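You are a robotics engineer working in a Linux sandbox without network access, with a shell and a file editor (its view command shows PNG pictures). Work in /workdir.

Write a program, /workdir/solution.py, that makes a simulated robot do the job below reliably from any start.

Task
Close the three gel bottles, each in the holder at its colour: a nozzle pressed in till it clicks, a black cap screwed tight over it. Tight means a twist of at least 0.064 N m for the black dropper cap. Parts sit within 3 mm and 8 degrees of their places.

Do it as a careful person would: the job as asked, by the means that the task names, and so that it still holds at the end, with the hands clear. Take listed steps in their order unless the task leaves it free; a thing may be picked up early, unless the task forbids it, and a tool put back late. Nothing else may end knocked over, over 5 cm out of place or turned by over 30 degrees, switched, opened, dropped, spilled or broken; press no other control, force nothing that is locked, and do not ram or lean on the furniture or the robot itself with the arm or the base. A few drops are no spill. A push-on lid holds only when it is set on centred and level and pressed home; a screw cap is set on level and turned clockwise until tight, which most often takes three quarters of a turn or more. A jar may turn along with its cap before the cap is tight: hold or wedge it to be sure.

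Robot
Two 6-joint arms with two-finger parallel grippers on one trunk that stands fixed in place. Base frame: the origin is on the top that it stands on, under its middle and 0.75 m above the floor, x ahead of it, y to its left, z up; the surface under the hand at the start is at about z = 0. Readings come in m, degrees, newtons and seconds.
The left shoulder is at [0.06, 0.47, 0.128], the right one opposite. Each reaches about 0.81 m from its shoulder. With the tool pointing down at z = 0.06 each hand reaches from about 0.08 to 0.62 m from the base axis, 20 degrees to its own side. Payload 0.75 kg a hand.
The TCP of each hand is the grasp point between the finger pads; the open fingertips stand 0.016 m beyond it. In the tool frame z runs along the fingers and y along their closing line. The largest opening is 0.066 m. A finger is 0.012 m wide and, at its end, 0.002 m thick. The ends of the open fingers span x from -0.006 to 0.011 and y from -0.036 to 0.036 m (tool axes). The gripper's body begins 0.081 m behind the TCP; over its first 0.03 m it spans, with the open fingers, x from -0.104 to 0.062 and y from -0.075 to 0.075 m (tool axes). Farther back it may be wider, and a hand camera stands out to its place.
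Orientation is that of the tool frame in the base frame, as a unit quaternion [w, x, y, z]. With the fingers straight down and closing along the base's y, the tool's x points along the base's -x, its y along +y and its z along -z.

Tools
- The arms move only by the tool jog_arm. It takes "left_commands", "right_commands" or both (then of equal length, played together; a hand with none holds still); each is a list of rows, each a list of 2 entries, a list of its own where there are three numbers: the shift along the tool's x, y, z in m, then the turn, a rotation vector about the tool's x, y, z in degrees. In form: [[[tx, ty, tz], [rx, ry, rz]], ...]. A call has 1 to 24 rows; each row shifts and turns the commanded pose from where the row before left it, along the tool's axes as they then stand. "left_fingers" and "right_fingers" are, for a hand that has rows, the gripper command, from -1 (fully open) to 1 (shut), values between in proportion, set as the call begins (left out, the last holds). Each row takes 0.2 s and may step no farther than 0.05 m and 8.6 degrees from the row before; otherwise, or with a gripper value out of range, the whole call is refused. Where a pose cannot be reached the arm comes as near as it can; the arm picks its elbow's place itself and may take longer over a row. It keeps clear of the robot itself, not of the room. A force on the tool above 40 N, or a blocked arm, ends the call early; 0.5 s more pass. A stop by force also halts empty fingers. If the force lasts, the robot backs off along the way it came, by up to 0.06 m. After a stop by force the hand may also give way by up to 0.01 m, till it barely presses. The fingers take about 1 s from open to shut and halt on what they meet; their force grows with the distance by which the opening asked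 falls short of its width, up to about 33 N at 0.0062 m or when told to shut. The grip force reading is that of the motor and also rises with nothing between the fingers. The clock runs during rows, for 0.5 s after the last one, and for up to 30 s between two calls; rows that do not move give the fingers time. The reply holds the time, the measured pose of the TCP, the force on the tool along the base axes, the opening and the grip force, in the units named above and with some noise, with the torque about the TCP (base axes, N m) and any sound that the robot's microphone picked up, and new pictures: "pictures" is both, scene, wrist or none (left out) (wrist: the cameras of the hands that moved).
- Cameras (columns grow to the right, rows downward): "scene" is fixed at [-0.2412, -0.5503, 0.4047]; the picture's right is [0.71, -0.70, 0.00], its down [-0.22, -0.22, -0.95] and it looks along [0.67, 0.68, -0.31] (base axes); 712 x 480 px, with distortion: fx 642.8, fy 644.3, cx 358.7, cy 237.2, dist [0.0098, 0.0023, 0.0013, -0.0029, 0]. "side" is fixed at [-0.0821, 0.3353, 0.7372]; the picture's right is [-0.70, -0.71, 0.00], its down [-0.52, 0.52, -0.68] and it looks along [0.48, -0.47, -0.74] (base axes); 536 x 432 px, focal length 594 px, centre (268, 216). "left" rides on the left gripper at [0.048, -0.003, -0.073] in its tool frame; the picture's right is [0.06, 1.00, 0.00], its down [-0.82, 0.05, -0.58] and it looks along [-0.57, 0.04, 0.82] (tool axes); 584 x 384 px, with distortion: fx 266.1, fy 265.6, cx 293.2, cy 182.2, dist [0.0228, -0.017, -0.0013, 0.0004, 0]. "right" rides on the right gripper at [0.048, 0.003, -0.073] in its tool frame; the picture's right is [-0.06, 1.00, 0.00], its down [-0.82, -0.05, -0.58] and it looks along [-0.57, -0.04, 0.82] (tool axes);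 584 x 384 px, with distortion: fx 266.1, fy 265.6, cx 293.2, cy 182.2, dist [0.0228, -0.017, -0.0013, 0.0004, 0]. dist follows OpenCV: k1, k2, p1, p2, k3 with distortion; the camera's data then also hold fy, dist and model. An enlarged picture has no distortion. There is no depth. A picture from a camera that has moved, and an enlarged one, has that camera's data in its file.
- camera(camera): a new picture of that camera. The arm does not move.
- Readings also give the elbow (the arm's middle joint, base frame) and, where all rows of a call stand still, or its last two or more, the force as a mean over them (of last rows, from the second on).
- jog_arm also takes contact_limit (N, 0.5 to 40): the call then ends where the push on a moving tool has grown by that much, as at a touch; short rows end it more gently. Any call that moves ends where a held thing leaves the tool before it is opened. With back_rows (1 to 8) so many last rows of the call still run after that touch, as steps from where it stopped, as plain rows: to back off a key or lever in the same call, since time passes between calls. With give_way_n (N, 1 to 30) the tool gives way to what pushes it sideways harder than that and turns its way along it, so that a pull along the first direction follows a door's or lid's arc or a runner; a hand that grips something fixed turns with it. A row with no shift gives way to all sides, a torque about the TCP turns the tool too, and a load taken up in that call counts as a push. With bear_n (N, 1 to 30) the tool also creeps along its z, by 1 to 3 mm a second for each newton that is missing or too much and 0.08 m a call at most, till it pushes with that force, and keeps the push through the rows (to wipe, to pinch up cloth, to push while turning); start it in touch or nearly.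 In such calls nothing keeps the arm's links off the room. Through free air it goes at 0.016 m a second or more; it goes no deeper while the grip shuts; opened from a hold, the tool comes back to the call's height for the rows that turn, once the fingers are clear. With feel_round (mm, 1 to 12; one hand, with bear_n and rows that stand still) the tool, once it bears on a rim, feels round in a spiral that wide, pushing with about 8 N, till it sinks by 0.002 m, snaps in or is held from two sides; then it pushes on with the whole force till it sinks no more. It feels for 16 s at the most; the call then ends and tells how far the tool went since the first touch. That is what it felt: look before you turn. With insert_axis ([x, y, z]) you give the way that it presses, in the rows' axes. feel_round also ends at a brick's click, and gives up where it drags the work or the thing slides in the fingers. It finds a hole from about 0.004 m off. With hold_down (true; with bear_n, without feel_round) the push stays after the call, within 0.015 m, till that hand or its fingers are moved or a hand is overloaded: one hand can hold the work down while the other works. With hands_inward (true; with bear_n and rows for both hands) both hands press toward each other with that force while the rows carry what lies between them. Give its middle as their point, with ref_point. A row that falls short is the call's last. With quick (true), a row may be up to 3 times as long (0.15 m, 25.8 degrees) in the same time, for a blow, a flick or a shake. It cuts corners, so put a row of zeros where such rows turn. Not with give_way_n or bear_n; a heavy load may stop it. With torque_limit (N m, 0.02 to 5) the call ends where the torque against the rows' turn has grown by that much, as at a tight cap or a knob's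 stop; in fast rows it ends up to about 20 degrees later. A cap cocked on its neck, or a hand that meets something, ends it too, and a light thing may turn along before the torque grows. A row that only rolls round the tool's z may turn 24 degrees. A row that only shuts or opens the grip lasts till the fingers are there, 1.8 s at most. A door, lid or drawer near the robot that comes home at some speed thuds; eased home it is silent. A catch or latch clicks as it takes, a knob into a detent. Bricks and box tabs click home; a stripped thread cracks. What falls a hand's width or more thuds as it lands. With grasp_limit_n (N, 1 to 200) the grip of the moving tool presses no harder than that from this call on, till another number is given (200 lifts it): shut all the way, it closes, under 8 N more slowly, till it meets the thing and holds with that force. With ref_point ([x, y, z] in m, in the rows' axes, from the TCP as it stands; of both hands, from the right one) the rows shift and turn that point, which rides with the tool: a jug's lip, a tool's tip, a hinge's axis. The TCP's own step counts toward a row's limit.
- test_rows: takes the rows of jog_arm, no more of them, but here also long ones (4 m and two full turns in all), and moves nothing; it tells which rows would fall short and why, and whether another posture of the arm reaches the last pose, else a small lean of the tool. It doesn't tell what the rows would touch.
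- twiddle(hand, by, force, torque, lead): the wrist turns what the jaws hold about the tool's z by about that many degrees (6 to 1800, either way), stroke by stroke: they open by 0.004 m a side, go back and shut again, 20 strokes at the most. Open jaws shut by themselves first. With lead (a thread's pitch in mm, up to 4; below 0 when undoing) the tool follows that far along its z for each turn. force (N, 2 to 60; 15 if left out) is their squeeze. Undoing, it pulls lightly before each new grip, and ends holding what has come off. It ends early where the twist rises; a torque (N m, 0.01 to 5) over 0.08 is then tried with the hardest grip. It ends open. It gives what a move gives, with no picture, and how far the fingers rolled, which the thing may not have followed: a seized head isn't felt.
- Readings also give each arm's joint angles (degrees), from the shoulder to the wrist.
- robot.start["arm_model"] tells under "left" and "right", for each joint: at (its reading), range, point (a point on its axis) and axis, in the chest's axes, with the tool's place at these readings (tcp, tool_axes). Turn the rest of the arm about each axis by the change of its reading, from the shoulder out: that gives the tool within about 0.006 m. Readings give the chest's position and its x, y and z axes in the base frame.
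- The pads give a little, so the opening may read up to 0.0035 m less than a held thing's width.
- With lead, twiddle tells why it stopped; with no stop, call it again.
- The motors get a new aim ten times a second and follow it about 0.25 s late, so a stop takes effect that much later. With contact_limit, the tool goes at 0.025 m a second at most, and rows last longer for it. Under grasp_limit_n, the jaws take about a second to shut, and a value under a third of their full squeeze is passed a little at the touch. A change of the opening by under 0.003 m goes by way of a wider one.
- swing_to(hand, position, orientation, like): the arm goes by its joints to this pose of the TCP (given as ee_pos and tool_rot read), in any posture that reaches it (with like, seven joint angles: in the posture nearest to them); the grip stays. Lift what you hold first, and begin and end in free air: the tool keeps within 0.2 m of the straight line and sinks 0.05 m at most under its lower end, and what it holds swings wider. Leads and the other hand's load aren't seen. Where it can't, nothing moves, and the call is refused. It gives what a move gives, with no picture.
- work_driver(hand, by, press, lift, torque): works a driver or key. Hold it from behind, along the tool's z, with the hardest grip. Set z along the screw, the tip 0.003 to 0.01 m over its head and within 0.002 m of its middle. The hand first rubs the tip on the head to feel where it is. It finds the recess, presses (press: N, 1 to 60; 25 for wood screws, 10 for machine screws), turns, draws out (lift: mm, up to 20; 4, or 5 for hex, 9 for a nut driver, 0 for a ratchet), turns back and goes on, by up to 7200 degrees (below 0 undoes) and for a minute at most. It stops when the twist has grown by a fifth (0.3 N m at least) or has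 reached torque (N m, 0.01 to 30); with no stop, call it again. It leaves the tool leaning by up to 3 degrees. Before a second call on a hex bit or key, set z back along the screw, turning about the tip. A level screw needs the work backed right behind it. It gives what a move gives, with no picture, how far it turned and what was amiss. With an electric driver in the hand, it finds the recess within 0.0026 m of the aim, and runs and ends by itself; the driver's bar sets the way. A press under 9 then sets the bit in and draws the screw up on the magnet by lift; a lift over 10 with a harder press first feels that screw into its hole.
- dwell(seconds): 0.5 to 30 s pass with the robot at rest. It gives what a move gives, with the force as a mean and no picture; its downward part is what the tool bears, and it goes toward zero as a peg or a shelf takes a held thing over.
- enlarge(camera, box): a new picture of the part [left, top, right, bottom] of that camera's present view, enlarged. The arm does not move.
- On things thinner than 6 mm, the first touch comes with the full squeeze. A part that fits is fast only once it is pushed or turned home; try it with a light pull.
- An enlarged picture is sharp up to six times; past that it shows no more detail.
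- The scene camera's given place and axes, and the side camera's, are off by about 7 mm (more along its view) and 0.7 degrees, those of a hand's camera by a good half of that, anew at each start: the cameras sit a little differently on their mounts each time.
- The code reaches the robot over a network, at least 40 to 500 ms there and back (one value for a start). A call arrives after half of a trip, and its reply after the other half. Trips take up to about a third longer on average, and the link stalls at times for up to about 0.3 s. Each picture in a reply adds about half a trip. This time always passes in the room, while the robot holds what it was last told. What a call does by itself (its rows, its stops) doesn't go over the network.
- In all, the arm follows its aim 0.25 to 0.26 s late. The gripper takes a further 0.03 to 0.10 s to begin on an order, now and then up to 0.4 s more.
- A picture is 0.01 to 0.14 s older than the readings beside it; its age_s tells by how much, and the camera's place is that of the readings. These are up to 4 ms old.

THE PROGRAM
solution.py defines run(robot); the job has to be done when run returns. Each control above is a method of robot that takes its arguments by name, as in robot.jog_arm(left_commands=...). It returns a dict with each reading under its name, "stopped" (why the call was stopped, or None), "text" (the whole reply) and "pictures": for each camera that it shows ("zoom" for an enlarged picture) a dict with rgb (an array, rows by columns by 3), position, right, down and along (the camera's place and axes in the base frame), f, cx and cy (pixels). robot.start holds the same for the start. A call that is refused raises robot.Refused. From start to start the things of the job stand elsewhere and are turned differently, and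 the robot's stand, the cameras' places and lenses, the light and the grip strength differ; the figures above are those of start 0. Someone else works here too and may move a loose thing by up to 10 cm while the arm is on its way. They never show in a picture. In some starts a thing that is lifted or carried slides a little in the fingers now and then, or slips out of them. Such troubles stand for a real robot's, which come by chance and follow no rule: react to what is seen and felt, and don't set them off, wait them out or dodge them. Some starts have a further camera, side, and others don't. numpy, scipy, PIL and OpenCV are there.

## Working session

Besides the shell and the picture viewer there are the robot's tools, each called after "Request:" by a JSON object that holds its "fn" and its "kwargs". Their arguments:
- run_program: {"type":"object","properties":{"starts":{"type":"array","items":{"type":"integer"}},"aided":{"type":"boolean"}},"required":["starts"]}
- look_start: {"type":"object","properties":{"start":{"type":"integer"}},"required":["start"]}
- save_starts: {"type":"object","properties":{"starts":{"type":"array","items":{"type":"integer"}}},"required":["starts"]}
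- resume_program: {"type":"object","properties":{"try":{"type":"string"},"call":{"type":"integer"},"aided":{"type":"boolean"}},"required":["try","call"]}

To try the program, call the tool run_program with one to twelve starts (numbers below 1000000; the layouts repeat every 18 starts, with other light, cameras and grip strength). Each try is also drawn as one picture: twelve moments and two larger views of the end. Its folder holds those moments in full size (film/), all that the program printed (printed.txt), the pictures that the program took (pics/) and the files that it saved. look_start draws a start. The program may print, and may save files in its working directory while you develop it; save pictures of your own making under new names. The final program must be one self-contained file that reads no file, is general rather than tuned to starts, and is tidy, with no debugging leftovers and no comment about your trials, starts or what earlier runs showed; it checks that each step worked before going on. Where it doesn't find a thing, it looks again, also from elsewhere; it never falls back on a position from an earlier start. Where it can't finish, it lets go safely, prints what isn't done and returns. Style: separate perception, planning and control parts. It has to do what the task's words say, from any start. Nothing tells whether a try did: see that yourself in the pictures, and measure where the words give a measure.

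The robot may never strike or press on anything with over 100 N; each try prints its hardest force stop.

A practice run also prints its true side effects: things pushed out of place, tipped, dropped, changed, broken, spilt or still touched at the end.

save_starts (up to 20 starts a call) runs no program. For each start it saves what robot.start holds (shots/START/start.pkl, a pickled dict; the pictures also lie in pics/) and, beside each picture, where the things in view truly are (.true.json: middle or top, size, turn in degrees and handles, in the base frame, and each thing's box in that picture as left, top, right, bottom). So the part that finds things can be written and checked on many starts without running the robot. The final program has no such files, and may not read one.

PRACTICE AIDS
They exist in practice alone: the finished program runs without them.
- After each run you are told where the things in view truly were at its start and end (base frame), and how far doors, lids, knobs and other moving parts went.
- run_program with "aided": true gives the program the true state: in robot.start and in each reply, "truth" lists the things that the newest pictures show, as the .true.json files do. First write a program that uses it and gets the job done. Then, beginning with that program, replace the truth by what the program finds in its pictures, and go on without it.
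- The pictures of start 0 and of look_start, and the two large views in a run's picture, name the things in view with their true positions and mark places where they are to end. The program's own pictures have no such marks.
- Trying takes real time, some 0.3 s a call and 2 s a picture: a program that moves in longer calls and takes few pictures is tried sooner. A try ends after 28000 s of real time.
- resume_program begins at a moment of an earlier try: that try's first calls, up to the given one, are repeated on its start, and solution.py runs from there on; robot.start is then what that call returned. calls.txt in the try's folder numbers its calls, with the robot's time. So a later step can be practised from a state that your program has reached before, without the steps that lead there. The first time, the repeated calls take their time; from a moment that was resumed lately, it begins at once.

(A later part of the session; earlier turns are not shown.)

```bash
cd /workdir && cat runs/016_start370/log.txt | cut -c1-200 | head -300
```

```text
  43    116 calibration True 0.71 [array([-1.3, -0.1,  0.3,  3.6, -0.3, -1.1,  0.3, -0.6, -0.5]), array([-1.2, -1. ,  0.5,  2.7, -0.6, -0.4,  0.2, -0.1,  0.1])] leaflet True
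  43    116   holder True [-0.  0.  0.  0.  0.  0.] 0.75
  43    116 review 20 red bottle [210. 182.  39.] lean 0 sc 0.90; green bottle [344. 184.  39.] lean 0 sc 0.78; blue bottle [273. 241.  39.] lean 0 sc 0.90; cap [ 151. -116.   26.] lean 0 sc 0.98; cap
checkpoint 43 call 43 clock 115.9 cpu 35
  43    116 PICK red bottle [210. 182.  39.] lean 0 sc 0.90 left slant 0 cost 0.1 last
  45    150   confirm red bottle 1 [ 0.7 -1.  -0.   0.   0.  -2.4] 0.82
  49    157   trim [ 0.2 -0.1  0.2] -> [-0.4  0.2  0. ] calls 2
  50    158   shut  op 33.0 F [0.2, 2.7, -0.1] 
  52    162   in_hand [-0.7 -0.2 -0.1  0.5 -0.1  0.4] 0.66 foot [ 1.5 -0.3 55.6] op 33.0
  54    167   in_hand [ 0.2  0.4 -0.8 -0.1 -0.2  0.4] 0.77 foot [ 1.7 -0.3 54.9] op 33.0
  54    167   holder True [ 0.6 -1.7  0.   0.   0.  -0. ] 0.91
  58    174   trim [-0.4 -1.  -1.1] -> [ 0.3  0.2 -0.8] calls 3
  59    175   lower 6.7 foot [ 0.1 -0.9 19.8] lean 0.6 op 33.0 F [-2.1, 7.6, 4.8] 
  60    177   press 3.5 foot [-0.7  0.3 15.2] lean 1.1 op 33.0 F [-1.2, 1.1, 1.8] 
  62    180   press 3 foot [-0.6 -0.5  1.8] lean 0.5 op 33.0 F [1.6, -2.6, 7.6] 
  66    186 DONE red 1
checkpoint 66 call 66 clock 186.3 cpu 37
  66    186 PICK blue bottle [273. 241.  39.] lean 0 sc 0.90 left slant 0 cost 0.5 last
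  68    192   confirm blue bottle 1 [-0.6 -1.4 -0.   0.   0.   0.1] 0.73
  71    197   trim [0.2 0.3 0.8] -> [ 0.1  0.6 -0.7] calls 1
  72    198   shut  op 33.5 F [4.5, -4.7, -0.1] 
  74    202   in_hand [-1.   0.1  2.4  0.2 -0.1 -0.3] 0.66 foot [ 0.8 -0.1 57.1] op 33.5
  76    208   in_hand [ 0.2 -0.2 -2.1  0.5 -0.2  0.2] 0.84 foot [ 1.  -0.3 55.1] op 33.5
  76    208   holder True [0.  0.8 0.  0.  0.  0.2] 0.89
  84    223   trim [ 0.5  0.4 -0.3] -> [ 1.4 -0.3 -0.5] calls 7
  85    225   lower 7.0 foot [ 1.8  0.  19.5] lean 0.8 op 33.5 F [-1.6, 4.0, 0.7] 
  86    226   press 3.5 foot [ 0.6  0.3 15.8] lean 0.8 op 33.5 F [-0.5, 1.0, 1.5] 
  88    229   press 3 foot [0.8 0.  0.5] lean 0.6 op 33.5 F [0.3, -3.5, 8.5] 
  92    235 DONE blue 1
checkpoint 92 call 92 clock 235.1 cpu 40
  92    235 PICK green bottle [344. 184.  39.] lean 0 sc 0.78 left slant 0 cost 0.4 last
  94    240   confirm green bottle 1 [-0.2 -0.5 -0.   0.   0.  -3.2] 0.86
  97    245   trim [-0.  -0.5  0.8] -> [-0.5 -0.   0.6] calls 1
  98    246   shut  op 33.5 F [0.8, -1.5, 0.1] 
 100    250   in_hand [-0.1  0.1  0.7  0.2  0.3  0.5] 0.88 foot [ 2.1 -0.  57. ] op 33.5
 102    256   in_hand [-0.6 -0.3 -0.1 -0.1 -0.  -0.2] 0.75 foot [ 1.9  0.1 57.2] op 33.5
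 102    256   holder True [ 0.6 -0.3  0.   0.   0.  -0.1] 0.88
 109    269   trim [ 0.9 -1.1  1. ] -> [ 0.2 -0.2  1. ] calls 6
 110    271   lower 8.5 foot [-0.1  0.4 18.7] lean 1.0 op 33.5 F [-0.5, 2.7, 0.4] 
 111    272   press 3.5 foot [-0.3  1.  15.4] lean 1.1 op 33.5 F [-0.1, -4.8, 2.2] 
 113    276   press 3 foot [-0.2  0.2  2.2] lean 0.3 op 33.5 F [0.4, -0.7, 7.2] 
 117    282 DONE green 1
checkpoint 117 call 117 clock 281.8 cpu 42
 117    282 PICK nozzle [304.  22.  22.] lean 0 sc 0.78 left slant 0 cost 0.2 last
 119    288   confirm nozzle 1 [-0.4 -0.6  0.   0.   0.   0. ] 0.80
 128    304   trim [ 2.2 -0.6  0.2] -> [-0.4  0.2  2. ] calls 7
 129    305   shut  op 12.9 F [0.7, 0.4, -0.4] 
 131    309   in_hand [ 0.7  0.1 -1.3  0.3  0.6 -0. ] 0.84 foot [ 3.1 -0.  31. ] op 12.9
 133    314   in_hand [-0.2 -0.1  0.8  0.2  0.2 -0. ] 0.73 foot [ 2.9 -0.1 31.8] op 12.9
 133    314   stack True [-0.4  0.9 -0.   0.   0.   0.3] vs pocket [-0.4  0.9]
 136    319   trim [ 0.4 -0.2  1.2] -> [0.4 0.1 0.2] calls 1
 137    321   lower 7.7 foot [ 0.3 -0.   9.2] lean 0.4 op 12.9 F [-3.1, 7.2, 1.9] 
 138    322   press 3.5 foot [-0.2  0.3  7.1] lean 0.6 op 12.9 F [-0.7, 0.9, 6.3] 
 139    324   press 3 foot [-0.2  0.3  7.1] lean 0.6 op 12.9 F [-0.4, 2.2, 7.4] 
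 140    325   press 9 foot [-1.3  1.4  3.7] lean 1.2 op 12.9 F [1.5, -1.9, 10.3] 
 141    327   !! left None snap
 141    327   press 13 foot [-1.8  2.1 -0.7] lean 1.7 op 12.9 F [2.9, -5.8, 14.8] snap
 145    333 DONE blue 2
checkpoint 145 call 145 clock 332.6 cpu 45
 145    333 PICK nozzle [323. -25.  22.] lean 0 sc 0.77 right slant 0 cost 1.7 last
 148    345   confirm nozzle 1 [ 1.2  0.4  0.   0.   0.  -0. ] 0.73
 152    352   trim [-1.3 -1.1 -1. ] -> [-0.3  0.   0.2] calls 2
 153    354   shut  op 12.7 F [-0.7, -1.6, 0.0] 
 155    357   in_hand [-0.7  0.2  2.2  0.1  2.4 -0. ] 0.78 foot [ 2.1 -0.3 32.7] op 12.6
 157    363   in_hand [ 0.3  0.5 -0.5  0.  -1.1 -0. ] 0.72 foot [ 2.2 -0.4 31.8] op 12.6
 157    363   stack True [ 0.   1.  -0.   0.   0.   0.4] vs pocket [0. 1.]
 163    374   trim [-1.2 -1.1 -0.9] -> [-0.  -0.1  0. ] calls 4
 164    376   lower 7.5 foot [ 0.3 -0.1  6.4] lean 0.5 op 12.6 F [-1.6, -5.9, -0.3] 
 165    377   press 3.5 foot [ 0.4 -0.2  4.7] lean 0.7 op 12.6 F [0.5, -1.9, 5.3] 
 166    379   press 3 foot [ 0.5 -0.4  4.6] lean 0.7 op 12.6 F [-0.7, 0.2, 5.2] 
 167    380   press 9 foot [ 0.7 -0.8  2.7] lean 0.8 op 12.6 F [1.7, 2.8, 11.1] 
 168    382   !! right None snap
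 168    382   press 13 foot [ 0.7 -1.2 -2.5] lean 1.3 op 12.8 F [2.0, 3.0, 12.2] snap
 172    388 DONE red 2
checkpoint 172 call 172 clock 387.9 cpu 48
 172    388 PICK nozzle [357. 125.  22.] lean 0 sc 0.68 left slant 0 cost 0.3 last
 176    401   confirm nozzle 1 [-0.6 -0.9  0.   0.   0.   0. ] 0.78
 180    408   trim [-0.5  1.2 -1.7] -> [-0.2 -0.   0.2] calls 2
 181    410   shut  op 12.6 F [-1.0, 1.3, 1.2] 
 183    413   in_hand [-0.9  0.1  0.8  0.1  0.5 -0. ] 0.92 foot [ 1.8  0.2 31.3] op 12.6
 185    420   in_hand [ 0.1  0.   0.3 -0.1 -0.2  0. ] 0.81 foot [ 1.8  0.1 31.3] op 12.6
 185    420   stack True [-0.1  0.7  0.   0.   0.   0.4] vs pocket [-0.1  0.7]
 190    429   trim [0.5 1.  0.2] -> [-0.2 -0.4  0.3] calls 3
 191    431   lower 7.8 foot [-0.1 -0.2  9.5] lean 0.3 op 12.6 F [-0.6, 4.7, 4.2] 
 192    432   press 3.5 foot [-0.3 -0.5  8.6] lean 0.5 op 12.6 F [-0.1, -4.5, 8.7] 
 195    438   in_hand [-0.1  0.1 -0.6  0.1 -0.1 -0. ] 0.80 foot [ 2.   0.  30.7] op 12.6
 195    438   stack False [0. 0. 0. 0. 0. 0.] vs pocket [-0.1  0.7]
 195    438 PRINT Looking again: the holder is not where it was.
 195    438 RECOVER [ 0.12 -0.04  0.16] nozzle
 204    460   holder True [-0.1  0.5  0.   0.   0.  -0.4] 0.69
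 204    460   confirm cap 2 [0.1 0.2 0.1 0.  0.  0. ] 0.97
 204    460   confirm cap 2 [ 0.6  1.3  2.2  0.9  0.  -1. ] 0.84
 204    460 review 4 cap [ 151. -116.   26.] lean 0 sc 0.98; cap [ 372. -109.   26.] lean 0 sc 0.95; cap [ 251. -226.   13.] lean 91 sc 0.92 cpu 52
 204    460 LET GO
 207    470   press 2.5 foot [160.1  80.5  11. ] lean 0.4 op 12.6 F [0.1, 0.2, 8.1] 
checkpoint 211 call 211 clock 476.0 cpu 54
 211    476 PICK nozzle [160.  80.  22.] lean 0 sc 0.68 left slant 0 cost 0.0 last
 213    481   confirm nozzle 1 [ 0.9 -0.8  0.   0.   0.  -0. ] 0.84
 217    488   trim [ 0.7  0.7 -1.1] -> [-0.2 -0.7 -0. ] calls 2
 218    489   shut  op 12.7 F [-0.9, 0.1, -0.2] 
 220    492   in_hand [ 0.2  0.2 -2.3 -0.1 -0.2  0. ] 0.80 foot [ 3.6  0.  28.1] op 12.7
 222    497   in_hand [-0.2  0.1 -0.2 -0.1  0.2 -0. ] 0.84 foot [ 3.7  0.1 27.8] op 12.7
 222    497   stack False [0. 0. 0. 0. 0. 0.] vs pocket [-0.1  0.7]
 222    497 PRINT Looking again: the holder is not where it was.
 222    497 RECOVER [ 0.12 -0.04  0.15] nozzle
 232    523   holder True [ 0.2 -0.1  0.   0.   0.   0.2] 0.82
 232    523   confirm cap 2 [ 0.5 -0.   0.1  0.   0.   0. ] 0.97
 232    523   confirm cap 3 [ 0.3 -2.8 -0.2  1.4  0.  -1.3] 0.82
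 232    523 review 4 cap [ 151. -116.   26.] lean 0 sc 0.98; cap [ 372. -109.   26.] lean 0 sc 0.95; cap [ 251. -226.   13.] lean 91 sc 0.92 cpu 57
 232    523 LET GO
 235    534   press 2.5 foot [159.8  80.5  11.4] lean 0.4 op 12.7 F [-0.1, 0.3, 7.5] 
checkpoint 239 call 239 clock 539.7 cpu 60
 239    540 PICK nozzle [160.  81.  22.] lean 0 sc 0.68 left slant 0 cost 0.0 last
 241    544   confirm nozzle 1 [ 1.  -0.6  0.   0.   0.  -0. ] 0.83
 245    551   trim [-0.4  0.6  0.4] -> [ 0.2 -0.4  0.5] calls 2
 246    552   shut  op 12.9 F [-0.1, 2.4, 0.0] 
 248    556   in_hand [ 0.   0.5 -2.2 -0.5  0.   0. ] 0.80 foot [ 3.1  0.1 28.7] op 12.9
 250    560   in_hand [ 0.   0.4 -0.2 -0.3 -0.   0. ] 0.82 foot [ 3.2  0.1 28.4] op 12.9
 250    560   stack False [0. 0. 0. 0. 0. 0.] vs pocket [-0.1  0.7]
 250    560 PRINT Looking again: the holder is not where it was.
 250    560 RECOVER [ 0.12 -0.04  0.15] nozzle
 260    586   holder True [-0.2 -0.1  0.   0.   0.  -0. ] 0.80
 260    586   confirm cap 2 [0.1 0.  0.1 0.  0.  0. ] 0.97
 260    586   confirm cap 3 [ 0.2 -1.6  0.6  1.7  0.1 -1.4] 0.83
 260    586 review 4 cap [ 151. -116.   26.] lean 0 sc 0.98; cap [ 372. -109.   26.] lean 0 sc 0.95; cap [ 251. -226.   13.] lean 91 sc 0.92 cpu 63
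 260    586 LET GO
 263    596   press 2.5 foot [159.4  80.7  11.1] lean 0.1 op 12.9 F [-1.5, 4.2, 4.7] 
 264    598   press 2.5 foot [159.4  80.7  11.1] lean 0.1 op 12.9 F [-0.2, 1.5, 7.3] 
checkpoint 268 call 268 clock 604.2 cpu 65
 268    604 PICK nozzle [159.  81.  22.] lean 0 sc 0.68 left slant 0 cost 0.0 last
 270    609   confirm nozzle 1 [ 1.3 -0.2  0.   0.   0.   0. ] 0.83
 273    614   trim [-0.3  0.2  0. ] -> [-0.1  0.6 -0.1] calls 1
 274    615   shut  op 12.7 F [0.0, -1.7, 0.4] 
 276    618   in_hand [ 0.3  0.2 -1.6 -0.1  0.8 -0. ] 0.80 foot [ 2.5  0.  28.6] op 12.7
 278    624   in_hand [ 0.1 -0.  -0.1 -0.1 -0.5  0. ] 0.82 foot [ 2.5  0.1 28.4] op 12.7
 278    624   stack False [0. 0. 0. 0. 0. 0.] vs pocket [-0.1  0.7]
 278    624 PRINT Looking again: the holder is not where it was.
 278    624 RECOVER [ 0.12 -0.04  0.15] nozzle
 287    646   holder True [ 0.1  0.1  0.   0.   0.  -0.1] 0.74
 287    646   confirm cap 2 [ 0.1 -0.   0.1  0.   0.   0. ] 0.97
 287    646   confirm cap 2 [ 0.5  1.   2.1  0.3  0.  -0.8] 0.85
 287    646 review 4 cap [ 151. -116.   26.] lean 0 sc 0.98; cap [ 372. -109.   26.] lean 0 sc 0.95; cap [ 251. -226.   13.] lean 91 sc 0.92 cpu 67
 287    646 LET GO
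 290    656   press 2.5 foot [160.   79.5  10.9] lean 0.1 op 12.7 F [-0.5, 1.1, 7.0] 
checkpoint 294 call 294 clock 662.0 cpu 69
 294    662 PICK nozzle [160.  79.  22.] lean 0 sc 0.68 left slant 0 cost 0.0 last
 296    666   confirm nozzle 1 [ 0.8  1.1  0.   0.   0.  -0. ] 0.80
 300    674   trim [-0.2  1.6  0.5] -> [-0.1  0.6  0.4] calls 2
 301    675   shut  op 12.6 F [-0.3, 0.0, 0.2] 
 303    678   in_hand [ 0.2  0.1 -1.7 -0.1  0.6  0. ] 0.80 foot [ 2.4  0.1 29.1] op 12.6
 305    683   in_hand [-0.3  0.3 -0.1 -0.2 -0.1  0. ] 0.81 foot [ 2.5  0.1 28.9] op 12.6
 305    683   stack False [0. 0. 0. 0. 0. 0.] vs pocket [-0.1  0.7]
 305    683 PRINT Looking again: the holder is not where it was.
 305    683 RECOVER [ 0.12 -0.04  0.15] nozzle
 314    705   holder True [-0.   0.   0.   0.   0.   0.1] 0.73
 314    705   confirm cap 2 [ 0.1  0.1  0.1  0.   0.  -0. ] 0.97
 314    705   confirm cap 2 [ 0.7  1.1  1.9  0.8  0.  -1. ] 0.82
 314    705 review 4 cap [ 151. -116.   26.] lean 0 sc 0.98; cap [ 372. -109.   26.] lean 0 sc 0.95; cap [ 251. -226.   13.] lean 91 sc 0.92 cpu 72
 314    705 LET GO
 317    716   press 2.5 foot [159.7  79.2  10.8] lean 0.4 op 12.6 F [0.9, -0.8, 7.3] 
checkpoint 321 call 321 clock 721.6 cpu 74
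 321    722 PICK nozzle [160.  79.  22.] lean 0 sc 0.68 left slant 0 cost 0.0 last
 323    726   confirm nozzle 1 [ 1.3  0.   0.   0.   0.  -0. ] 0.83
 327    733   trim [-0.1  0.8 -0.6] -> [ 0.  -0.2 -0.8] calls 2
 328    735   shut  op 12.5 F [-0.3, 4.8, 0.7] 
 330    738   in_hand [ 0.4 -0.  -1.2 -0.1  0.3  0. ] 0.80 foot [ 3.2  0.1 28.8] op 12.5
 332    743   in_hand [-0.1  0.1 -0.1 -0.4 -0.   0. ] 0.81 foot [ 3.3  0.1 28.5] op 12.5
 332    743   stack False [0. 0. 0. 0. 0. 0.] vs pocket [-0.1  0.7]
 332    743 PRINT Looking again: the holder is not where it was.
 332    743 RECOVER [ 0.12 -0.04  0.15] nozzle
 341    765   holder True [-0.  -0.2  0.   0.   0.  -0.1] 0.75
 341    765   confirm cap 2 [0.3 0.1 0.1 0.  0.  0. ] 0.97
 341    765   confirm cap 2 [ 0.7  1.3  2.6  1.3  0.  -1.6] 0.86
 341    765 review 4 cap [ 151. -116.   26.] lean 0 sc 0.98; cap [ 372. -109.   26.] lean 0 sc 0.95; cap [ 251. -226.   13.] lean 91 sc 0.92 cpu 77
 341    765 LET GO
 344    776   press 2.5 foot [160.2  79.6  10.8] lean 0.2 op 12.5 F [-0.9, -0.1, 8.1] 
checkpoint 348 call 348 clock 781.5 cpu 79
 348    782 PICK nozzle [160.  80.  22.] lean 0 sc 0.68 left slant 0 cost 0.0 last
 350    786   confirm nozzle 1 [ 0.9 -0.1  0.   0.   0.  -0. ] 0.79
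 356    797   trim [-1.6 -0.4 -1. ] -> [ 0.  -0.3  0.6] calls 4
 357    798   shut  op 12.7 F [-1.9, 4.7, 0.0] 
 359    802   in_hand [ 0.5  0.1 -1.3 -0.1 -0.3 -0. ] 0.78 foot [ 3.4  0.  29.6] op 12.7
 361    807   in_hand [-0.3  0.   0.5 -0.3  0.4 -0. ] 0.84 foot [ 3.4  0.1 29.9] op 12.7
 361    807   stack False [0. 0. 0. 0. 0. 0.] vs pocket [-0.1  0.7]
 361    807 PRINT Looking again: the holder is not where it was.
 361    807 RECOVER [ 0.12 -0.04  0.15] nozzle
 371    834   holder True [0.1 0.3 0.  0.  0.  0.1] 0.83
 371    834   confirm cap 2 [0.4 0.1 0.1 0.  0.  0. ] 0.97
 371    834   confirm cap 3 [ 0.9  1.1  2.3  1.1  0.  -1.4] 0.86
 371    834 review 4 cap [ 151. -116.   26.] lean 0 sc 0.98; cap [ 372. -109.   26.] lean 0 sc 0.95; cap [ 251. -226.   13.] lean 91 sc 0.92 cpu 82
 371    834 LET GO
 374    844   press 2.5 foot [158.4  80.4  10.6] lean 0.2 op 12.7 F [-1.2, 5.4, 5.6] 
 375    845   press 2.5 foot [158.4  80.5  10.6] lean 0.1 op 12.7 F [-1.4, 1.2, 7.5] 
checkpoint 379 call 379 clock 851.2 cpu 84
 379    851 PICK nozzle [158.  80.  22.] lean 0 sc 0.68 left slant 0 cost 0.0 last
 381    856   confirm nozzle 1 [ 0.8 -0.3  0.   0.   0.  -0. ] 0.85
 388    869   trim [ 2.6 -1.3  2.8] -> [-0.1 -0.3 -0.7] calls 5
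 389    870   shut  op 12.6 F [1.8, -7.1, 0.0] 
 391    873   in_hand [ 0.6  0.  -1.9  0.1  0.5 -0. ] 0.82 foot [ 3.4  0.1 28. ] op 12.6
 393    878   in_hand [-0.1 -0.3 -0.2 -0.1 -0.1  0. ] 0.81 foot [ 3.5  0.1 27.7] op 12.6
 393    878   stack False [0. 0. 0. 0. 0. 0.] vs pocket [-0.1  0.7]
 393    878 PRINT Looking again: the holder is not where it was.
 393    878 RECOVER [ 0.12 -0.04  0.15] nozzle
 403    905   holder True [ 0.1 -0.1  0.   0.   0.  -0. ] 0.81
 403    905   confirm cap 2 [0.2 0.1 0.1 0.  0.  0. ] 0.97
 403    905   confirm cap 3 [ 0.7  1.1  2.5  1.1  0.  -1.4] 0.88
 403    905 review 4 cap [ 151. -116.   26.] lean 0 sc 0.98; cap [ 372. -109.   26.] lean 0 sc 0.95; cap [ 251. -226.   13.] lean 91 sc 0.92 cpu 87
 403    905 LET GO
 406    915   press 2.5 foot [160.9  80.9  10.8] lean 0.5 op 12.6 F [0.9, 1.9, 4.3] 
 407    916   press 2.5 foot [160.8  81.   10.7] lean 0.5 op 12.6 F [0.5, 0.7, 7.0] 
checkpoint 411 call 411 clock 922.5 cpu 89
 411    922 PICK nozzle [161.  81.  22.] lean 0 sc 0.68 left slant 0 cost 0.0 last
 413    927   confirm nozzle 1 [ 1.  -0.8  0.   0.   0.  -0. ] 0.82
 417    934   trim [-1.4  0.3 -0.7] -> [-0.1 -0.6 -0.3] calls 2
 418    935   shut  op 12.7 F [-0.3, 3.0, 0.5] 
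 420    938   in_hand [-0.1  0.  -1.5 -0.2  0.2  0. ] 0.79 foot [ 3.2  0.1 28.5] op 12.7
 422    944   in_hand [-0.1  0.3 -0.7 -0.1 -0.4  0. ] 0.82 foot [ 3.3  0.1 27.9] op 12.7
 422    944   stack False [0. 0. 0. 0. 0. 0.] vs pocket [-0.1  0.7]
 422    944 PRINT Looking again: the holder is not where it was.
 422    944 RECOVER [ 0.12 -0.04  0.15] nozzle
 432    970   holder True [-0.2  0.   0.   0.   0.   0. ] 0.80
 432    970   confirm cap 2 [0.3 0.2 0.1 0.  0.  0. ] 0.97
 432    970   confirm cap 3 [ 0.7  1.2  2.7  1.6  0.  -1.5] 0.87
 432    970 review 4 cap [ 151. -116.   26.] lean 0 sc 0.98; cap [ 372. -109.   26.] lean 0 sc 0.95; cap [ 251. -226.   13.] lean 91 sc 0.92 cpu 92
 432    970 LET GO
 435    980   press 2.5 foot [159.6  78.9  11. ] lean 0.3 op 12.7 F [-0.1, 1.7, 8.8] 
checkpoint 439 call 439 clock 986.2 cpu 95
 439    986 PICK nozzle [160.  79.  22.] lean 0 sc 0.68 left slant 0 cost 0.0 last
 441    991   confirm nozzle 1 [ 1.  -0.3  0.   0.   0.  -0. ] 0.84
 444    996   trim [ 0.1 -0.5  0.1] -> [0.1 0.2 0.2] calls 1
 445    998   shut  op 12.4 F [-0.8, 5.6, -0.6] 
 447   1001   in_hand [ 1.5  0.  -2.1 -0.2  0.1 -0. ] 0.81 foot [ 3.8  0.  28.4] op 12.4
 449   1006   in_hand [ 0.2  0.2 -0.5 -0.4  0.3 -0. ] 0.84 foot [ 4.   0.1 28. ] op 12.4
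 449   1006   stack False [0. 0. 0. 0. 0. 0.] vs pocket [-0.1  0.7]
 449   1006 PRINT Looking again: the holder is not where it was.
 449   1006 RECOVER [ 0.12 -0.04  0.15] nozzle
 459   1033   holder True [ 0.2  0.1  0.   0.   0.  -0.2] 0.81
 459   1033   confirm cap 2 [-0.2 -0.1  0.1  0.   0.   0. ] 0.97
 459   1033   confirm cap 3 [ 0.8  1.2  2.3  1.3  0.  -1.6] 0.87
 459   1033 review 4 cap [ 151. -116.   26.] lean 0 sc 0.98; cap [ 372. -109.   26.] lean 0 sc 0.95; cap [ 251. -226.   13.] lean 91 sc 0.92 cpu 98
 459   1033 LET GO
 462   1043   press 2.5 foot [158.5  80.3  11.5] lean 0.3 op 12.3 F [-0.9, 3.6, 6.6] 
checkpoint 466 call 466 clock 1049.2 cpu 100
 466   1049 PICK cap [ 151. -116.   26.] lean 0 sc 0.98 right slant 0 cost 0.6 last
 469   1060   confirm cap 1 [ 1.6 -0.2  0.   0.   0.   0. ] 0.93
 474   1069   trim [-1.5 -2.7 -2.5] -> [0.2 0.5 0.1] calls 3
 475   1070   shut  op 24.9 F [1.5, 4.4, -0.8] 
 477   1074   in_hand [ 0.2  0.4 -0.7  0.1 -0.5 -0. ] 0.90 foot [ 0.6 -0.1 22.7] op 24.9
 479   1080   in_hand [ 0.2  0.3 -0.2  0.1 -0.2 -0. ] 0.89 foot [ 0.6 -0.1 22.6] op 24.9
 479   1080   stack True [-0.4 -1.3  0.   0.   0.  -0.2] vs pocket [-0.3 -0.3]
 483   1087   trim [ 0.5 -0.4 -0.2] -> [ 0.1 -0.3  1.4] calls 2
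 484   1088   lower 8.9 foot [ 0.1 -0.2 13.8] lean 0.9 op 24.9 F [0.1, -1.5, 3.6] 
 485   1090   press 3.5 foot [ 0.2 -2.6  7. ] lean 1.7 op 25.1 F [1.3, 4.3, 1.8] 
 486   1092   press 3 foot [ 0.4 -2.7  6.6] lean 2.0 op 25.0 F [-1.3, -4.4, 4.9] 
 487   1093   press 3 foot [ 0.4 -2.7  6.5] lean 2.0 op 25.0 F [-0.2, -1.9, 7.4] 
 500   1113   press 3 foot [ 0.7 -0.4  4.5] lean 2.3 op 25.0 F [-0.9, -7.5, 5.7] 
 505   1121   stroke False 170 n 17 5 2 -1 7 3 -1 7 2 5 3 6 9 1 2 2 2 -2
 505   1121   end foot [0.5 0.  4.1] lean 2.4 op 24.9 F [0.8, 0.2, 6.8] 
 512   1136   cap seen [-1.4 -0.7 -2.  -0.7  1.3  0. ] 0.61 vs seat [-1.2 -0.3  4.6]
 514   1140   trim [ 1.2  0.9 -0.2] -> [-0.2  0.4  1.3] calls 2
 515   1141   shut foot [-1.  -0.2  4.8] lean 1.4 op 24.9 F [-1.0, -1.6, -0.5] 
 516   1143   press 3 foot [-1.1 -0.7  4.6] lean 1.5 op 24.9 F [0.5, -5.2, 4.4] 
 529   1163   press 3 foot [-0.  -0.1  2.9] lean 4.4 op 25.0 F [-0.7, -4.6, 5.9] 
 542   1183   press 3 foot [-0.2  1.6  1.6] lean 5.6 op 24.3 F [-1.1, -6.1, 4.0] 
 550   1195   stroke False 325 n 49 1 4 1 2 6 1 2 3 2 2 8 4 6 0 2 -1 2 5 6 -2 1 6 4 1 6 1 4 5 3 4 4 2
 550   1195   end foot [-0.   2.5  1.1] lean 3.5 op 24.2 F [-0.1, 0.4, 9.8] 
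 557   1210   cap seen [-0.2 -2.6  0.6  0.1 -0.4  0. ] 0.48 vs seat [-0.5 -0.   2.4]
 564   1223   trim [0.5 4.4 3. ] -> [-0.   0.4  0.7] calls 7
 565   1225   shut foot [-0.5  0.3  2.7] lean 0.4 op 24.3 F [-0.3, -4.4, 0.4] 
 566   1226   press 3 foot [-0.3  0.2  2.5] lean 0.4 op 24.3 F [-1.6, -9.0, 5.8] 
 579   1246   press 3 foot [ 0.8 -0.7  1.3] lean 13.1 op 24.3 F [-1.4, -7.5, 5.8] 
 594   1268   steady 0.118
 599   1273   steady 0.141
 600   1275   press 3 foot [-5.   2.  -0.2] lean 13.4 op 24.2 F [-0.4, -3.6, 7.7] 
 605   1281   steady 0.188
 605   1281   stroke True 325 n 74 4 5 5 7 9 8 5 3 6 2 2 4 5 4 2 8 6 4 5 5 4 8 12 17 17
 605   1281   end foot [-5.3  2.3 -0.1] lean 13.4 op 24.2 F [-0.1, -5.9, 6.1] 
 612   1294   cap seen [ 0.9  0.2 -2.6  0.5  0.4  0. ] -0.02 vs seat [-4.9  2.3 -1.5]
 616   1300 DONE red 3
checkpoint 616 call 616 clock 1299.9 cpu 104
 616   1300 PICK cap [ 372. -109.   26.] lean 0 sc 0.95 right slant 0 cost 0.6 last
 619   1311   confirm cap 1 [ 0.8  0.   0.   0.   0.  -0. ] 0.89
 627   1325   trim [-1.   0.1  0.1] -> [0.1 0.1 0.5] calls 6
 628   1327   shut  op 25.0 F [-1.9, -2.9, -0.2] 
 630   1330   in_hand [ 0.7  0.3 -2.9 -0.1 -0.2 -0. ] 0.90 foot [ 0.5 -0.  21.4] op 25.0
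 632   1335   in_hand [ 0.3  0.1 -0.1  0.1 -0.4  0. ] 0.90 foot [ 0.6 -0.1 21. ] op 25.0
 632   1335   stack True [-0.2 -0.5  0.   0.   0.  -2.7] vs pocket [-0.6  0.4]
 638   1346   trim [ 1.2 -0.5  1.8] -> [-0.3 -0.1 -0.9] calls 4
 639   1348   lower 6.6 foot [-0.4 -0.2 12.6] lean 0.5 op 25.0 F [0.1, 1.4, 3.3] 
 640   1349   press 3.5 foot [-0.6 -1.7  6.3] lean 1.3 op 25.0 F [3.6, 8.8, 8.2] 
 641   1351   press 3 foot [-0.4 -1.9  6.3] lean 1.3 op 25.0 F [2.7, 5.0, 8.8] 
 642   1352   press 3 foot [-0.2 -2.1  6.4] lean 1.4 op 25.0 F [-2.4, -5.3, 4.1] 
 655   1372   press 3 foot [-0.2 -1.6  4.9] lean 2.6 op 24.1 F [-2.8, -5.6, 4.6] 
 658   1377   stroke False 155 n 15 3 2 3 3 2 4 6 3 0 4 5 3 4 2 4
 658   1377   end foot [-0.4 -1.6  4.6] lean 3.1 op 24.2 F [-1.3, -3.7, 5.6] 
 665   1392   cap seen [ 0.7 -0.3  0.5 -0.4 -1.   0. ] 0.77 vs seat [-0.3 -1.9  5.5]
 666   1394   trim [ 0.4  0.3 -1.4] -> [ 0.4  0.3 -1.4] calls 1
 667   1395   shut foot [-0.8 -2.2  5.5] lean 0.9 op 24.6 F [-1.5, -1.5, -0.6] 
 668   1396   press 3 foot [-0.5 -2.4  5.2] lean 0.9 op 24.6 F [1.2, 1.9, 7.8] 
 681   1416   press 3 foot [-0.7 -2.1  3.8] lean 5.6 op 24.2 F [-2.6, -7.3, 3.4] 
```

```bash
cd /workdir && cat runs/016_start371/log.txt | cut -c1-200 | head -180; ls runs/016_start371
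```

```text
  44    116 calibration True 0.68 [array([-0.1,  0.4, -0.6,  0.2,  0.2,  2.6,  0.1, -0.1, -0.2]), array([ 0.6,  0.3, -0.5, -1.8, -0.5, -1. , -0.1,  0.1, -0.1])] leaflet True
  44    116   holder True [-0. -0.  0.  0.  0. -0.] 0.76
  44    116 review 20 red bottle [189. 161.  39.] lean 0 sc 0.89; green bottle [410.  96.  39.] lean 0 sc 0.78; blue bottle [298. 202.  39.] lean 0 sc 0.82; cap [ 350. -138.   26.] lean 0 sc 0.98; cap
checkpoint 44 call 44 clock 115.8 cpu 30
  44    116 PICK red bottle [189. 161.  39.] lean 0 sc 0.89 left slant 0 cost 0.2 last
  46    147   confirm red bottle 1 [ 0.4 -1.7 -0.   0.   0.  -2.5] 0.90
  51    156   trim [-0.3  1.1 -0.1] -> [-0.4  0.2  0.1] calls 3
  52    157   shut  op 33.1 F [-2.0, 3.2, -0.5] 
  54    160   in_hand [-0.3 -0.4 -0.   0.6  0.1 -0.2] 0.79 foot [ 2.1 -0.6 55.7] op 33.1
  56    165   in_hand [ 0.4  0.3 -0.7 -0.2 -0.2 -0.2] 0.75 foot [ 2.4 -0.2 55. ] op 33.1
  56    165   holder True [-0.4 -0.7  0.   0.   0.  -0. ] 0.90
  64    179   trim [-3.1  0.2  0.3] -> [ 0.7 -0.5  0.4] calls 7
  65    181   lower 7.9 foot [ 0.8  0.  19. ] lean 0.6 op 33.1 F [-2.0, 3.8, 2.1] 
  66    182   press 3.5 foot [-0.2 -0.2 17.5] lean 0.3 op 33.1 F [0.3, -4.2, 2.8] 
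  68    185   press 3 foot [-0.4 -0.1  1.1] lean 0.3 op 33.1 F [0.6, -2.1, 7.5] 
  72    191 DONE red 1
checkpoint 72 call 72 clock 190.8 cpu 33
  72    191 PICK blue bottle [298. 202.  39.] lean 0 sc 0.82 left slant 0 cost 0.2 last
  74    196   confirm blue bottle 1 [ 0.2 -0.7 -0.   0.   0.  -3.2] 0.89
  78    203   trim [ 0.7 -0.4 -0.2] -> [ 0.5 -0.  -0.3] calls 2
  79    204   shut  op 33.5 F [-0.6, 0.9, 0.7] 
  81    207   in_hand [-0.2 -0.2  0.8  0.2 -0.3  0.1] 0.91 foot [ 2.5 -0.1 56.1] op 33.5
  83    212   in_hand [-0.1  0.  -0.  -0.  -0.   0. ] 0.81 foot [ 2.4 -0.  56.1] op 33.5
  83    212   holder True [0.5 0.5 0.  0.  0.  0.4] 0.90
  89    223   trim [-1.5 -0.2 -0.8] -> [0.3 0.  1. ] calls 5
  90    224   lower 8.5 foot [-0.2  0.9 18.9] lean 0.4 op 33.5 F [-2.7, 5.2, 1.2] 
  91    226   press 3.5 foot [ 0.4  0.6 15.4] lean 0.3 op 33.5 F [4.7, -6.6, 3.9] 
  93    229   press 3 foot [0.  0.3 0.4] lean 0.3 op 33.5 F [-1.5, 2.3, 6.0] 
  94    230   press 3 foot [0.  0.3 0.4] lean 0.3 op 33.5 F [-1.0, 2.1, 7.1] 
  98    236 DONE blue 1
checkpoint 98 call 98 clock 235.5 cpu 35
  98    236 PICK green bottle [410.  96.  39.] lean 0 sc 0.78 left slant 0 cost 0.3 last
 100    241   confirm green bottle 1 [-0.1 -1.  -0.1  0.   0.   3.5] 0.78
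 103    246   trim [ 0.6 -0.9  0.4] -> [ 0.1 -0.6  0.2] calls 1
 104    247   shut  op 33.5 F [6.7, -6.1, 4.0] 
 106    250   in_hand [-1.4  0.1  1.9  0.1  0.3  0.4] 0.78 foot [ 1.5 -0.1 57.6] op 33.5
 109    258   in_hand [-0.1  0.4 -1.2 -0.1 -0.4 -0.1] 0.79 foot [ 1.8  0.1 56.6] op 33.5
 109    258   holder True [ 0.5 -0.2  0.   0.   0.  -0.4] 0.92
 112    263   trim [ 0.6  1.  -0.9] -> [0.1 0.1 1.1] calls 2
 113    265   lower 8.6 foot [-0.3  0.4 20.3] lean 0.5 op 33.5 F [-1.4, 3.2, -0.2] 
 114    266   press 3.5 foot [-0.5  1.  18.7] lean 0.5 op 33.5 F [1.1, -2.6, 4.8] 
 117    270   in_hand [-0.2 -0.1 -0.  -0.   0.  -0.2] 0.80 foot [ 1.7  0.2 56.6] op 33.5
 117    270   holder True [-0.3  0.1  0.   0.   0.   0. ] 0.92
 120    276   trim [ 0.5 -0.5  1. ] -> [0.4 0.2 0.6] calls 2
 121    277   lower 8.1 foot [-0.2  0.5 18.9] lean 0.6 op 33.5 F [0.1, 0.2, 2.4] 
 122    279   press 3.5 foot [ 0.1  0.9 15.9] lean 0.9 op 33.5 F [2.0, -3.5, 1.9] 
 124    282   press 3 foot [ 0.4 -0.2  0.8] lean 0.2 op 33.5 F [0.4, -2.4, 10.4] 
 128    287 DONE green 1
checkpoint 128 call 128 clock 287.0 cpu 38
 128    287 PICK nozzle [389.  -3.  25.] lean 0 sc 0.75 left slant 0 cost 3.5 last
 130    294   confirm nozzle 1 [-0.4  0.6  0.   0.   0.   0. ] 0.76
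 136    305   trim [-1.1  1.4 -0.5] -> [ 0.   0.3 -0.1] calls 4
 137    306   shut  op 12.6 F [8.5, -10.8, 0.4] 
 139    309   in_hand [ 0.1 -0.3 -0.2 -0.1  1.3  0. ] 0.89 foot [ 3.4  0.1 29.8] op 12.6
 141    316   in_hand [-0.6 -0.3 -0.4  0.2 -1.3 -0. ] 0.73 foot [ 3.1  0.1 29.6] op 12.6
 141    316   stack True [-0.7  1.1 -0.   0.   0.  -0.8] vs pocket [-0.7  1.1]
 145    323   trim [-1.6  0.6 -0.7] -> [-0.5  0.1 -0.9] calls 2
 146    324   lower 6.6 foot [ 0.1 -0.7  8.4] lean 0.5 op 12.6 F [-4.1, 6.9, 2.0] 
 147    326   press 3.5 foot [ 0.1 -0.7  7.6] lean 0.6 op 12.6 F [-0.2, 1.5, 5.2] 
 150    330   in_hand [ 0.1  0.1 -1.1 -0.1 -0.9  0. ] 0.76 foot [ 3.2  0.1 28.7] op 12.6
 150    330   stack False [0. 0. 0. 0. 0. 0.] vs pocket [-0.7  1.1]
 150    330 PRINT Looking again: the holder is not where it was.
 150    330 RECOVER [ 0.31 -0.01  0.16] nozzle
 160    355   holder True [-0.7  1.   0.   0.   0.  -0.1] 0.86
 160    355   confirm cap 3 [-0.3  0.4  0.1  0.   0.   0. ] 0.96
 160    355   confirm cap 2 [ 0.  -0.2  0.1  0.   0.  -0. ] 0.96
 160    355   confirm nozzle 2 [ 0.  -0.4  0.1  0.   0.   0. ] 0.85
 160    355   confirm nozzle 2 [-0.8  0.5  0.   0.   0.   0. ] 0.64
 160    355 review 4 cap [ 350. -138.   26.] lean 0 sc 0.98; cap [ 282. -181.   26.] lean 0 sc 0.95; cap [115. -92.  17.] lean 0 sc 0.92; nozzle [389.  46.  25.] lean 0 sc 0.80; nozzle [436. -55.  22.
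 160    355 LET GO
 163    366   press 2.5 foot [239.9 118.6  11.2] lean 0.1 op 12.6 F [-0.5, 1.7, 7.9] 
checkpoint 167 call 167 clock 371.9 cpu 44
 167    372 PICK nozzle [240. 119.  22.] lean 0 sc 0.75 left slant 0 cost 0.0 last
 169    375   confirm nozzle 1 [ 0.3 -0.1  0.   0.   0.  -0. ] 0.78
 174    384   trim [ 1.1 -0.5  0.3] -> [ 0.  -0.5 -0. ] calls 3
 175    385   shut  op 12.6 F [-0.8, 0.6, -0.4] 
 177    388   in_hand [ 0.4 -0.  -1.8  0.   0.  -0. ] 0.83 foot [ 3.3  0.1 28.6] op 12.6
 179    393   in_hand [ 0.1 -0.1  0.1  0.2  0.2 -0. ] 0.81 foot [ 3.3 -0.  28.6] op 12.6
 179    393   stack True [-0.2 -0.  -0.   0.   0.  -0.1] vs pocket [-0.2 -0. ]
 184    402   trim [-1.  -0.1  1. ] -> [-0.2  0.5  0.3] calls 3
 185    403   lower 7.8 foot [0.1 0.  8.1] lean 0.7 op 12.6 F [-2.4, 8.3, 2.8] 
 186    404   press 3.5 foot [-0.1 -0.3  6.7] lean 0.7 op 12.6 F [0.2, -4.1, 10.6] 
 187    406   press 3 foot [-0.1 -0.3  6.6] lean 0.7 op 12.6 F [-0.7, -1.5, 7.8] 
 188    407   press 9 foot [-0.2  0.1  5.4] lean 0.7 op 12.6 F [0.6, -2.0, 14.4] 
 189    409   !! left None snap
 189    409   press 13 foot [-0.3  0.5  1.6] lean 1.1 op 12.6 F [1.0, -1.7, 16.2] snap
 193    415 DONE red 2
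checkpoint 193 call 193 clock 414.7 cpu 46
 193    415 PICK nozzle [389.  46.  25.] lean 0 sc 0.80 left slant 0 cost 1.3 last
 195    421   confirm nozzle 1 [-0.6 -0.5  0.   0.   0.   0. ] 0.83
 200    429   trim [ 0.7  0.1 -0.8] -> [-0.4 -0.   0. ] calls 3
 201    430   shut  op 12.4 F [7.4, -9.5, 0.9] 
 203    433   in_hand [ 0.7  0.1 -0.   0.1  1.2 -0. ] 0.79 foot [ 2.8  0.  30.2] op 12.4
 205    437   in_hand [-0.1  0.  -0.6  0.2 -0.9 -0. ] 0.76 foot [ 2.8 -0.  29.8] op 12.4
 205    437   stack False [0. 0. 0. 0. 0. 0.] vs pocket [-0.7  1.1]
 205    437 PRINT Looking again: the holder is not where it was.
 205    437 RECOVER [ 0.31 -0.    0.16] nozzle
 215    460   holder True [ 0.  -0.1  0.   0.   0.   0.2] 0.74
 215    460   confirm cap 2 [-0.5  0.6  0.1  0.   0.   0. ] 0.97
 215    460   confirm cap 2 [-0.7 -0.4  0.   0.   0.   0. ] 0.81
 215    460   confirm nozzle 2 GONE
 215    460 review 4 cap [ 350. -138.   26.] lean 0 sc 0.98; cap [ 282. -181.   26.] lean 0 sc 0.95; cap [115. -92.  17.] lean 0 sc 0.92 cpu 51
 215    460 LET GO
 218    471   press 2.5 foot [220.5 120.6  10.8] lean 0.2 op 12.4 F [-0.2, 1.4, 8.9] 
checkpoint 222 call 222 clock 476.6 cpu 53
 222    477 PICK nozzle [221. 121.  22.] lean 0 sc 0.80 left slant 0 cost 0.0 last
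 224    480   confirm nozzle 1 [ 0.6 -0.6  0.   0.   0.  -0. ] 0.81
 231    492   trim [-0.1  1.7 -0.6] -> [ 0.1  0.7 -0.1] calls 5
 232    494   shut  op 12.5 F [-0.9, 1.5, 0.8] 
 234    497   in_hand [ 1.1  0.  -1.7 -0.1  0.5 -0. ] 0.80 foot [ 3.   0.1 28.4] op 12.5
 236    501   in_hand [ 0.2 -0.1 -0.4 -0.  -0.   0. ] 0.81 foot [ 3.2  0.  27.9] op 12.5
 236    501   stack True [ 0.  -0.1 -0.   0.   0.  -0.7] vs pocket [ 0.  -0.1]
 244    515   trim [ 0.9  0.  -0.2] -> [ 0.1 -0.5  0.5] calls 6
 245    517   lower 8.0 foot [-0.2 -1.2  9.7] lean 0.6 op 12.5 F [0.6, -1.2, 6.4] 
 246    518   press 3.5 foot [-0.2 -0.4  8.4] lean 0.7 op 12.5 F [1.0, -2.3, 8.7] 
 249    523   in_hand [-0.2  0.3  0.   0.  -0.6  0. ] 0.80 foot [ 3.  -0.  27.9] op 12.5
 249    523   stack False [0. 0. 0. 0. 0. 0.] vs pocket [ 0.  -0.1]
 249    523 PRINT Looking again: the holder is not where it was.
 249    523 RECOVER [0.18 0.01 0.15] nozzle
 259    546   holder True [ 0.5 -0.4  0.   0.   0.  -0. ] 0.67
 259    546   confirm cap 2 [-0.3 -0.4  0.1  0.   0.   0. ] 0.96
 259    546 review 4 cap [ 350. -138.   26.] lean 0 sc 0.98; cap [ 282. -181.   26.] lean 0 sc 0.95; cap [115. -92.  17.] lean 0 sc 0.92 cpu 57
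 259    546 LET GO
 261    553   !! left stopped in row 7 (left hand): the force on the tool passed its limit at 54 N (the readings are from after the stop); the commanded pose is now the measured one None
 261    553 PRINT Looking again: the left arm stopped: stopped in row 7 (left hand): the force on the tool passed its limit at 54 N (the readings are from after the stop); the commanded pose is now th
 261    553 RECOVER [0.18 0.01 0.15] nozzle
 271    577   holder True [-0.1 -0.2  0.   0.   0.  -0.1] 0.74
 271    577   confirm cap 2 [-0.2 -0.3  0.1  0.   0.  -0. ] 0.94
 271    577 review 4 cap [ 350. -138.   26.] lean 0 sc 0.98; cap [ 282. -181.   26.] lean 0 sc 0.95; cap [115. -92.  17.] lean 0 sc 0.92 cpu 61
 271    577 LET GO
 273    585   !! left stopped in row 6 (left hand): the force on the tool passed its limit at 58 N (the readings are from after the stop); the commanded pose is now the measured one None
 273    585 PRINT Looking again: the left arm stopped: stopped in row 6 (left hand): the force on the tool passed its limit at 58 N (the readings are from after the stop); the commanded pose is now th
 273    585 RECOVER [0.18 0.01 0.15] nozzle
 283    610   holder True [-0.2 -0.   0.   0.   0.  -0. ] 0.75
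 283    610   confirm cap 2 [-0.3 -0.3  0.1  0.   0.  -0. ] 0.94
 283    610 review 4 cap [ 350. -138.   26.] lean 0 sc 0.98; cap [ 282. -181.   26.] lean 0 sc 0.95; cap [115. -92.  17.] lean 0 sc 0.92 cpu 66
 283    610 LET GO
 285    618   !! left stopped in row 6 (left hand): the force on the tool passed its limit at 53 N (the readings are from after the stop); the commanded pose is now the measured one None
 285    618 PRINT Looking again: the left arm stopped: stopped in row 6 (left hand): the force on the tool passed its limit at 53 N (the readings are from after the stop); the commanded pose is now th
 285    618 RECOVER [0.18 0.01 0.15] nozzle
 295    643   holder True [ 0.2 -0.   0.   0.   0.  -0. ] 0.75
 295    643   confirm cap 2 [-0.4 -0.3  0.1  0.   0.  -0. ] 0.94
 295    643 review 4 cap [ 350. -138.   26.] lean 0 sc 0.98; cap [ 282. -181.   26.] lean 0 sc 0.95; cap [115. -92.  17.] lean 0 sc 0.92; nozzle [433. -54.  26.] lean 6 sc 0.62 cpu 70
 295    643 LET GO
 297    651   !! left stopped in row 7 (left hand): the force on the tool passed its limit at 58 N (the readings are from after the stop); the commanded pose is now the measured one None
 297    651 PRINT Looking again: the left arm stopped: stopped in row 7 (left hand): the force on the tool passed its limit at 58 N (the readings are from after the stop); the commanded pose is now th
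 297    651 RECOVER [0.18 0.01 0.15] nozzle
 307    675   holder True [-0.1 -0.   0.   0.   0.   0.1] 0.77
 307    675   confirm cap 2 [-0.5 -0.2  0.1  0.   0.   0. ] 0.94
 307    675   confirm nozzle 2 [-1.9  1.5  0.   3.5  4.6  0.1] 0.61
 307    675 review 4 cap [ 350. -138.   26.] lean 0 sc 0.98; cap [ 282. -181.   26.] lean 0 sc 0.95; cap [115. -92.  17.] lean 0 sc 0.92; nozzle [433. -54.  26.] lean 6 sc 0.62 cpu 72
 307    675 LET GO
 309    682   !! left stopped in row 6 (left hand): the force on the tool passed its limit at 40 N (the readings are from after the stop); the commanded pose is now the measured one None
 309    682 PRINT Looking again: the left arm stopped: stopped in row 6 (left hand): the force on the tool passed its limit at 40 N (the readings are from after the stop); the commanded pose is now th
 309    682 RECOVER [0.18 0.01 0.15] nozzle
 319    706   holder True [ 0.   0.3  0.   0.   0.  -0. ] 0.78
 319    706   confirm cap 2 [-0.3 -0.2  0.1  0.   0.  -0. ] 0.95
 319    706   confirm nozzle 2 [-1.9  1.8 -0.   3.5  4.6  0.1] 0.61
 319    706 review 4 cap [ 350. -138.   26.] lean 0 sc 0.98; cap [ 282. -181.   26.] lean 0 sc 0.95; cap [115. -92.  17.] lean 0 sc 0.92; nozzle [433. -54.  26.] lean 6 sc 0.62 cpu 75
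 319    706 LET GO
 321    712   !! left stopped in row 7 (left hand): the force on the tool passed its limit at 40 N (the readings are from after the stop); the commanded pose is now the measured one None
 321    712 PRINT Looking again: the left arm stopped: stopped in row 7 (left hand): the force on the tool passed its limit at 40 N (the readings are from after the stop); the commanded pose is now th
 321    712 RECOVER [0.18 0.01 0.15] nozzle
 331    736   holder True [ 0.1 -0.1  0.   0.   0.   0. ] 0.78
 331    736   confirm cap 2 [-0.1 -0.2  0.1  0.   0.   0. ] 0.95
 331    736   confirm nozzle 2 [-1.8  1.7 -0.   3.5  4.6  0.1] 0.57
 331    736 review 4 cap [ 350. -138.   26.] lean 0 sc 0.98; cap [ 282. -181.   26.] lean 0 sc 0.95; cap [115. -92.  17.] lean 0 sc 0.92; nozzle [433. -54.  26.] lean 6 sc 0.62 cpu 77
 331    736 LET GO
 333    743   !! left stopped in row 7 (left hand): the force on the tool passed its limit at 48 N (the readings are from after the stop); the commanded pose is now the measured one None
 333    743 PRINT Looking again: the left arm stopped: stopped in row 7 (left hand): the force on the tool passed its limit at 48 N (the readings are from after the stop); the commanded pose is now th
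 333    743 RECOVER [0.18 0.01 0.15] nozzle
 343    768   holder True [-0.1 -0.3  0.   0.   0.   0. ] 0.78
 343    768   confirm cap 2 [-0.2 -0.5  0.1  0.   0.  -0. ] 0.96
 343    768   confirm nozzle 2 [-1.8  1.7 -0.   3.5  4.6  0.1] 0.61
 343    768 review 4 cap [ 350. -138.   26.] lean 0 sc 0.98; cap [ 282. -181.   26.] lean 0 sc 0.95; cap [115. -92.  17.] lean 0 sc 0.92; nozzle [433. -54.  26.] lean 6 sc 0.62 cpu 79
 343    768 LET GO
 345    774   !! left stopped in row 7 (left hand): the force on the tool passed its limit at 40 N (the readings are from after the stop); the commanded pose is now the measured one None
 345    774 PRINT Giving up: the left arm stopped: stopped in row 7 (left hand): the force on the tool passed its limit at 40 N (the readings are from after the stop); the commanded pose is now the me
 345    774 PRINT Not done: the red bottle has no cap; the green bottle has no nozzle; the green bottle has no cap; the blue bottle has no nozzle; the blue bottle has no cap.
 345    774 END cpu 80
calls.txt
ck_128.pkl
ck_167.pkl
ck_193.pkl
ck_222.pkl
ck_44.pkl
ck_72.pkl
ck_98.pkl
film
film.png
log.pkl
log.txt
pics
printed.txt
solution.py
```

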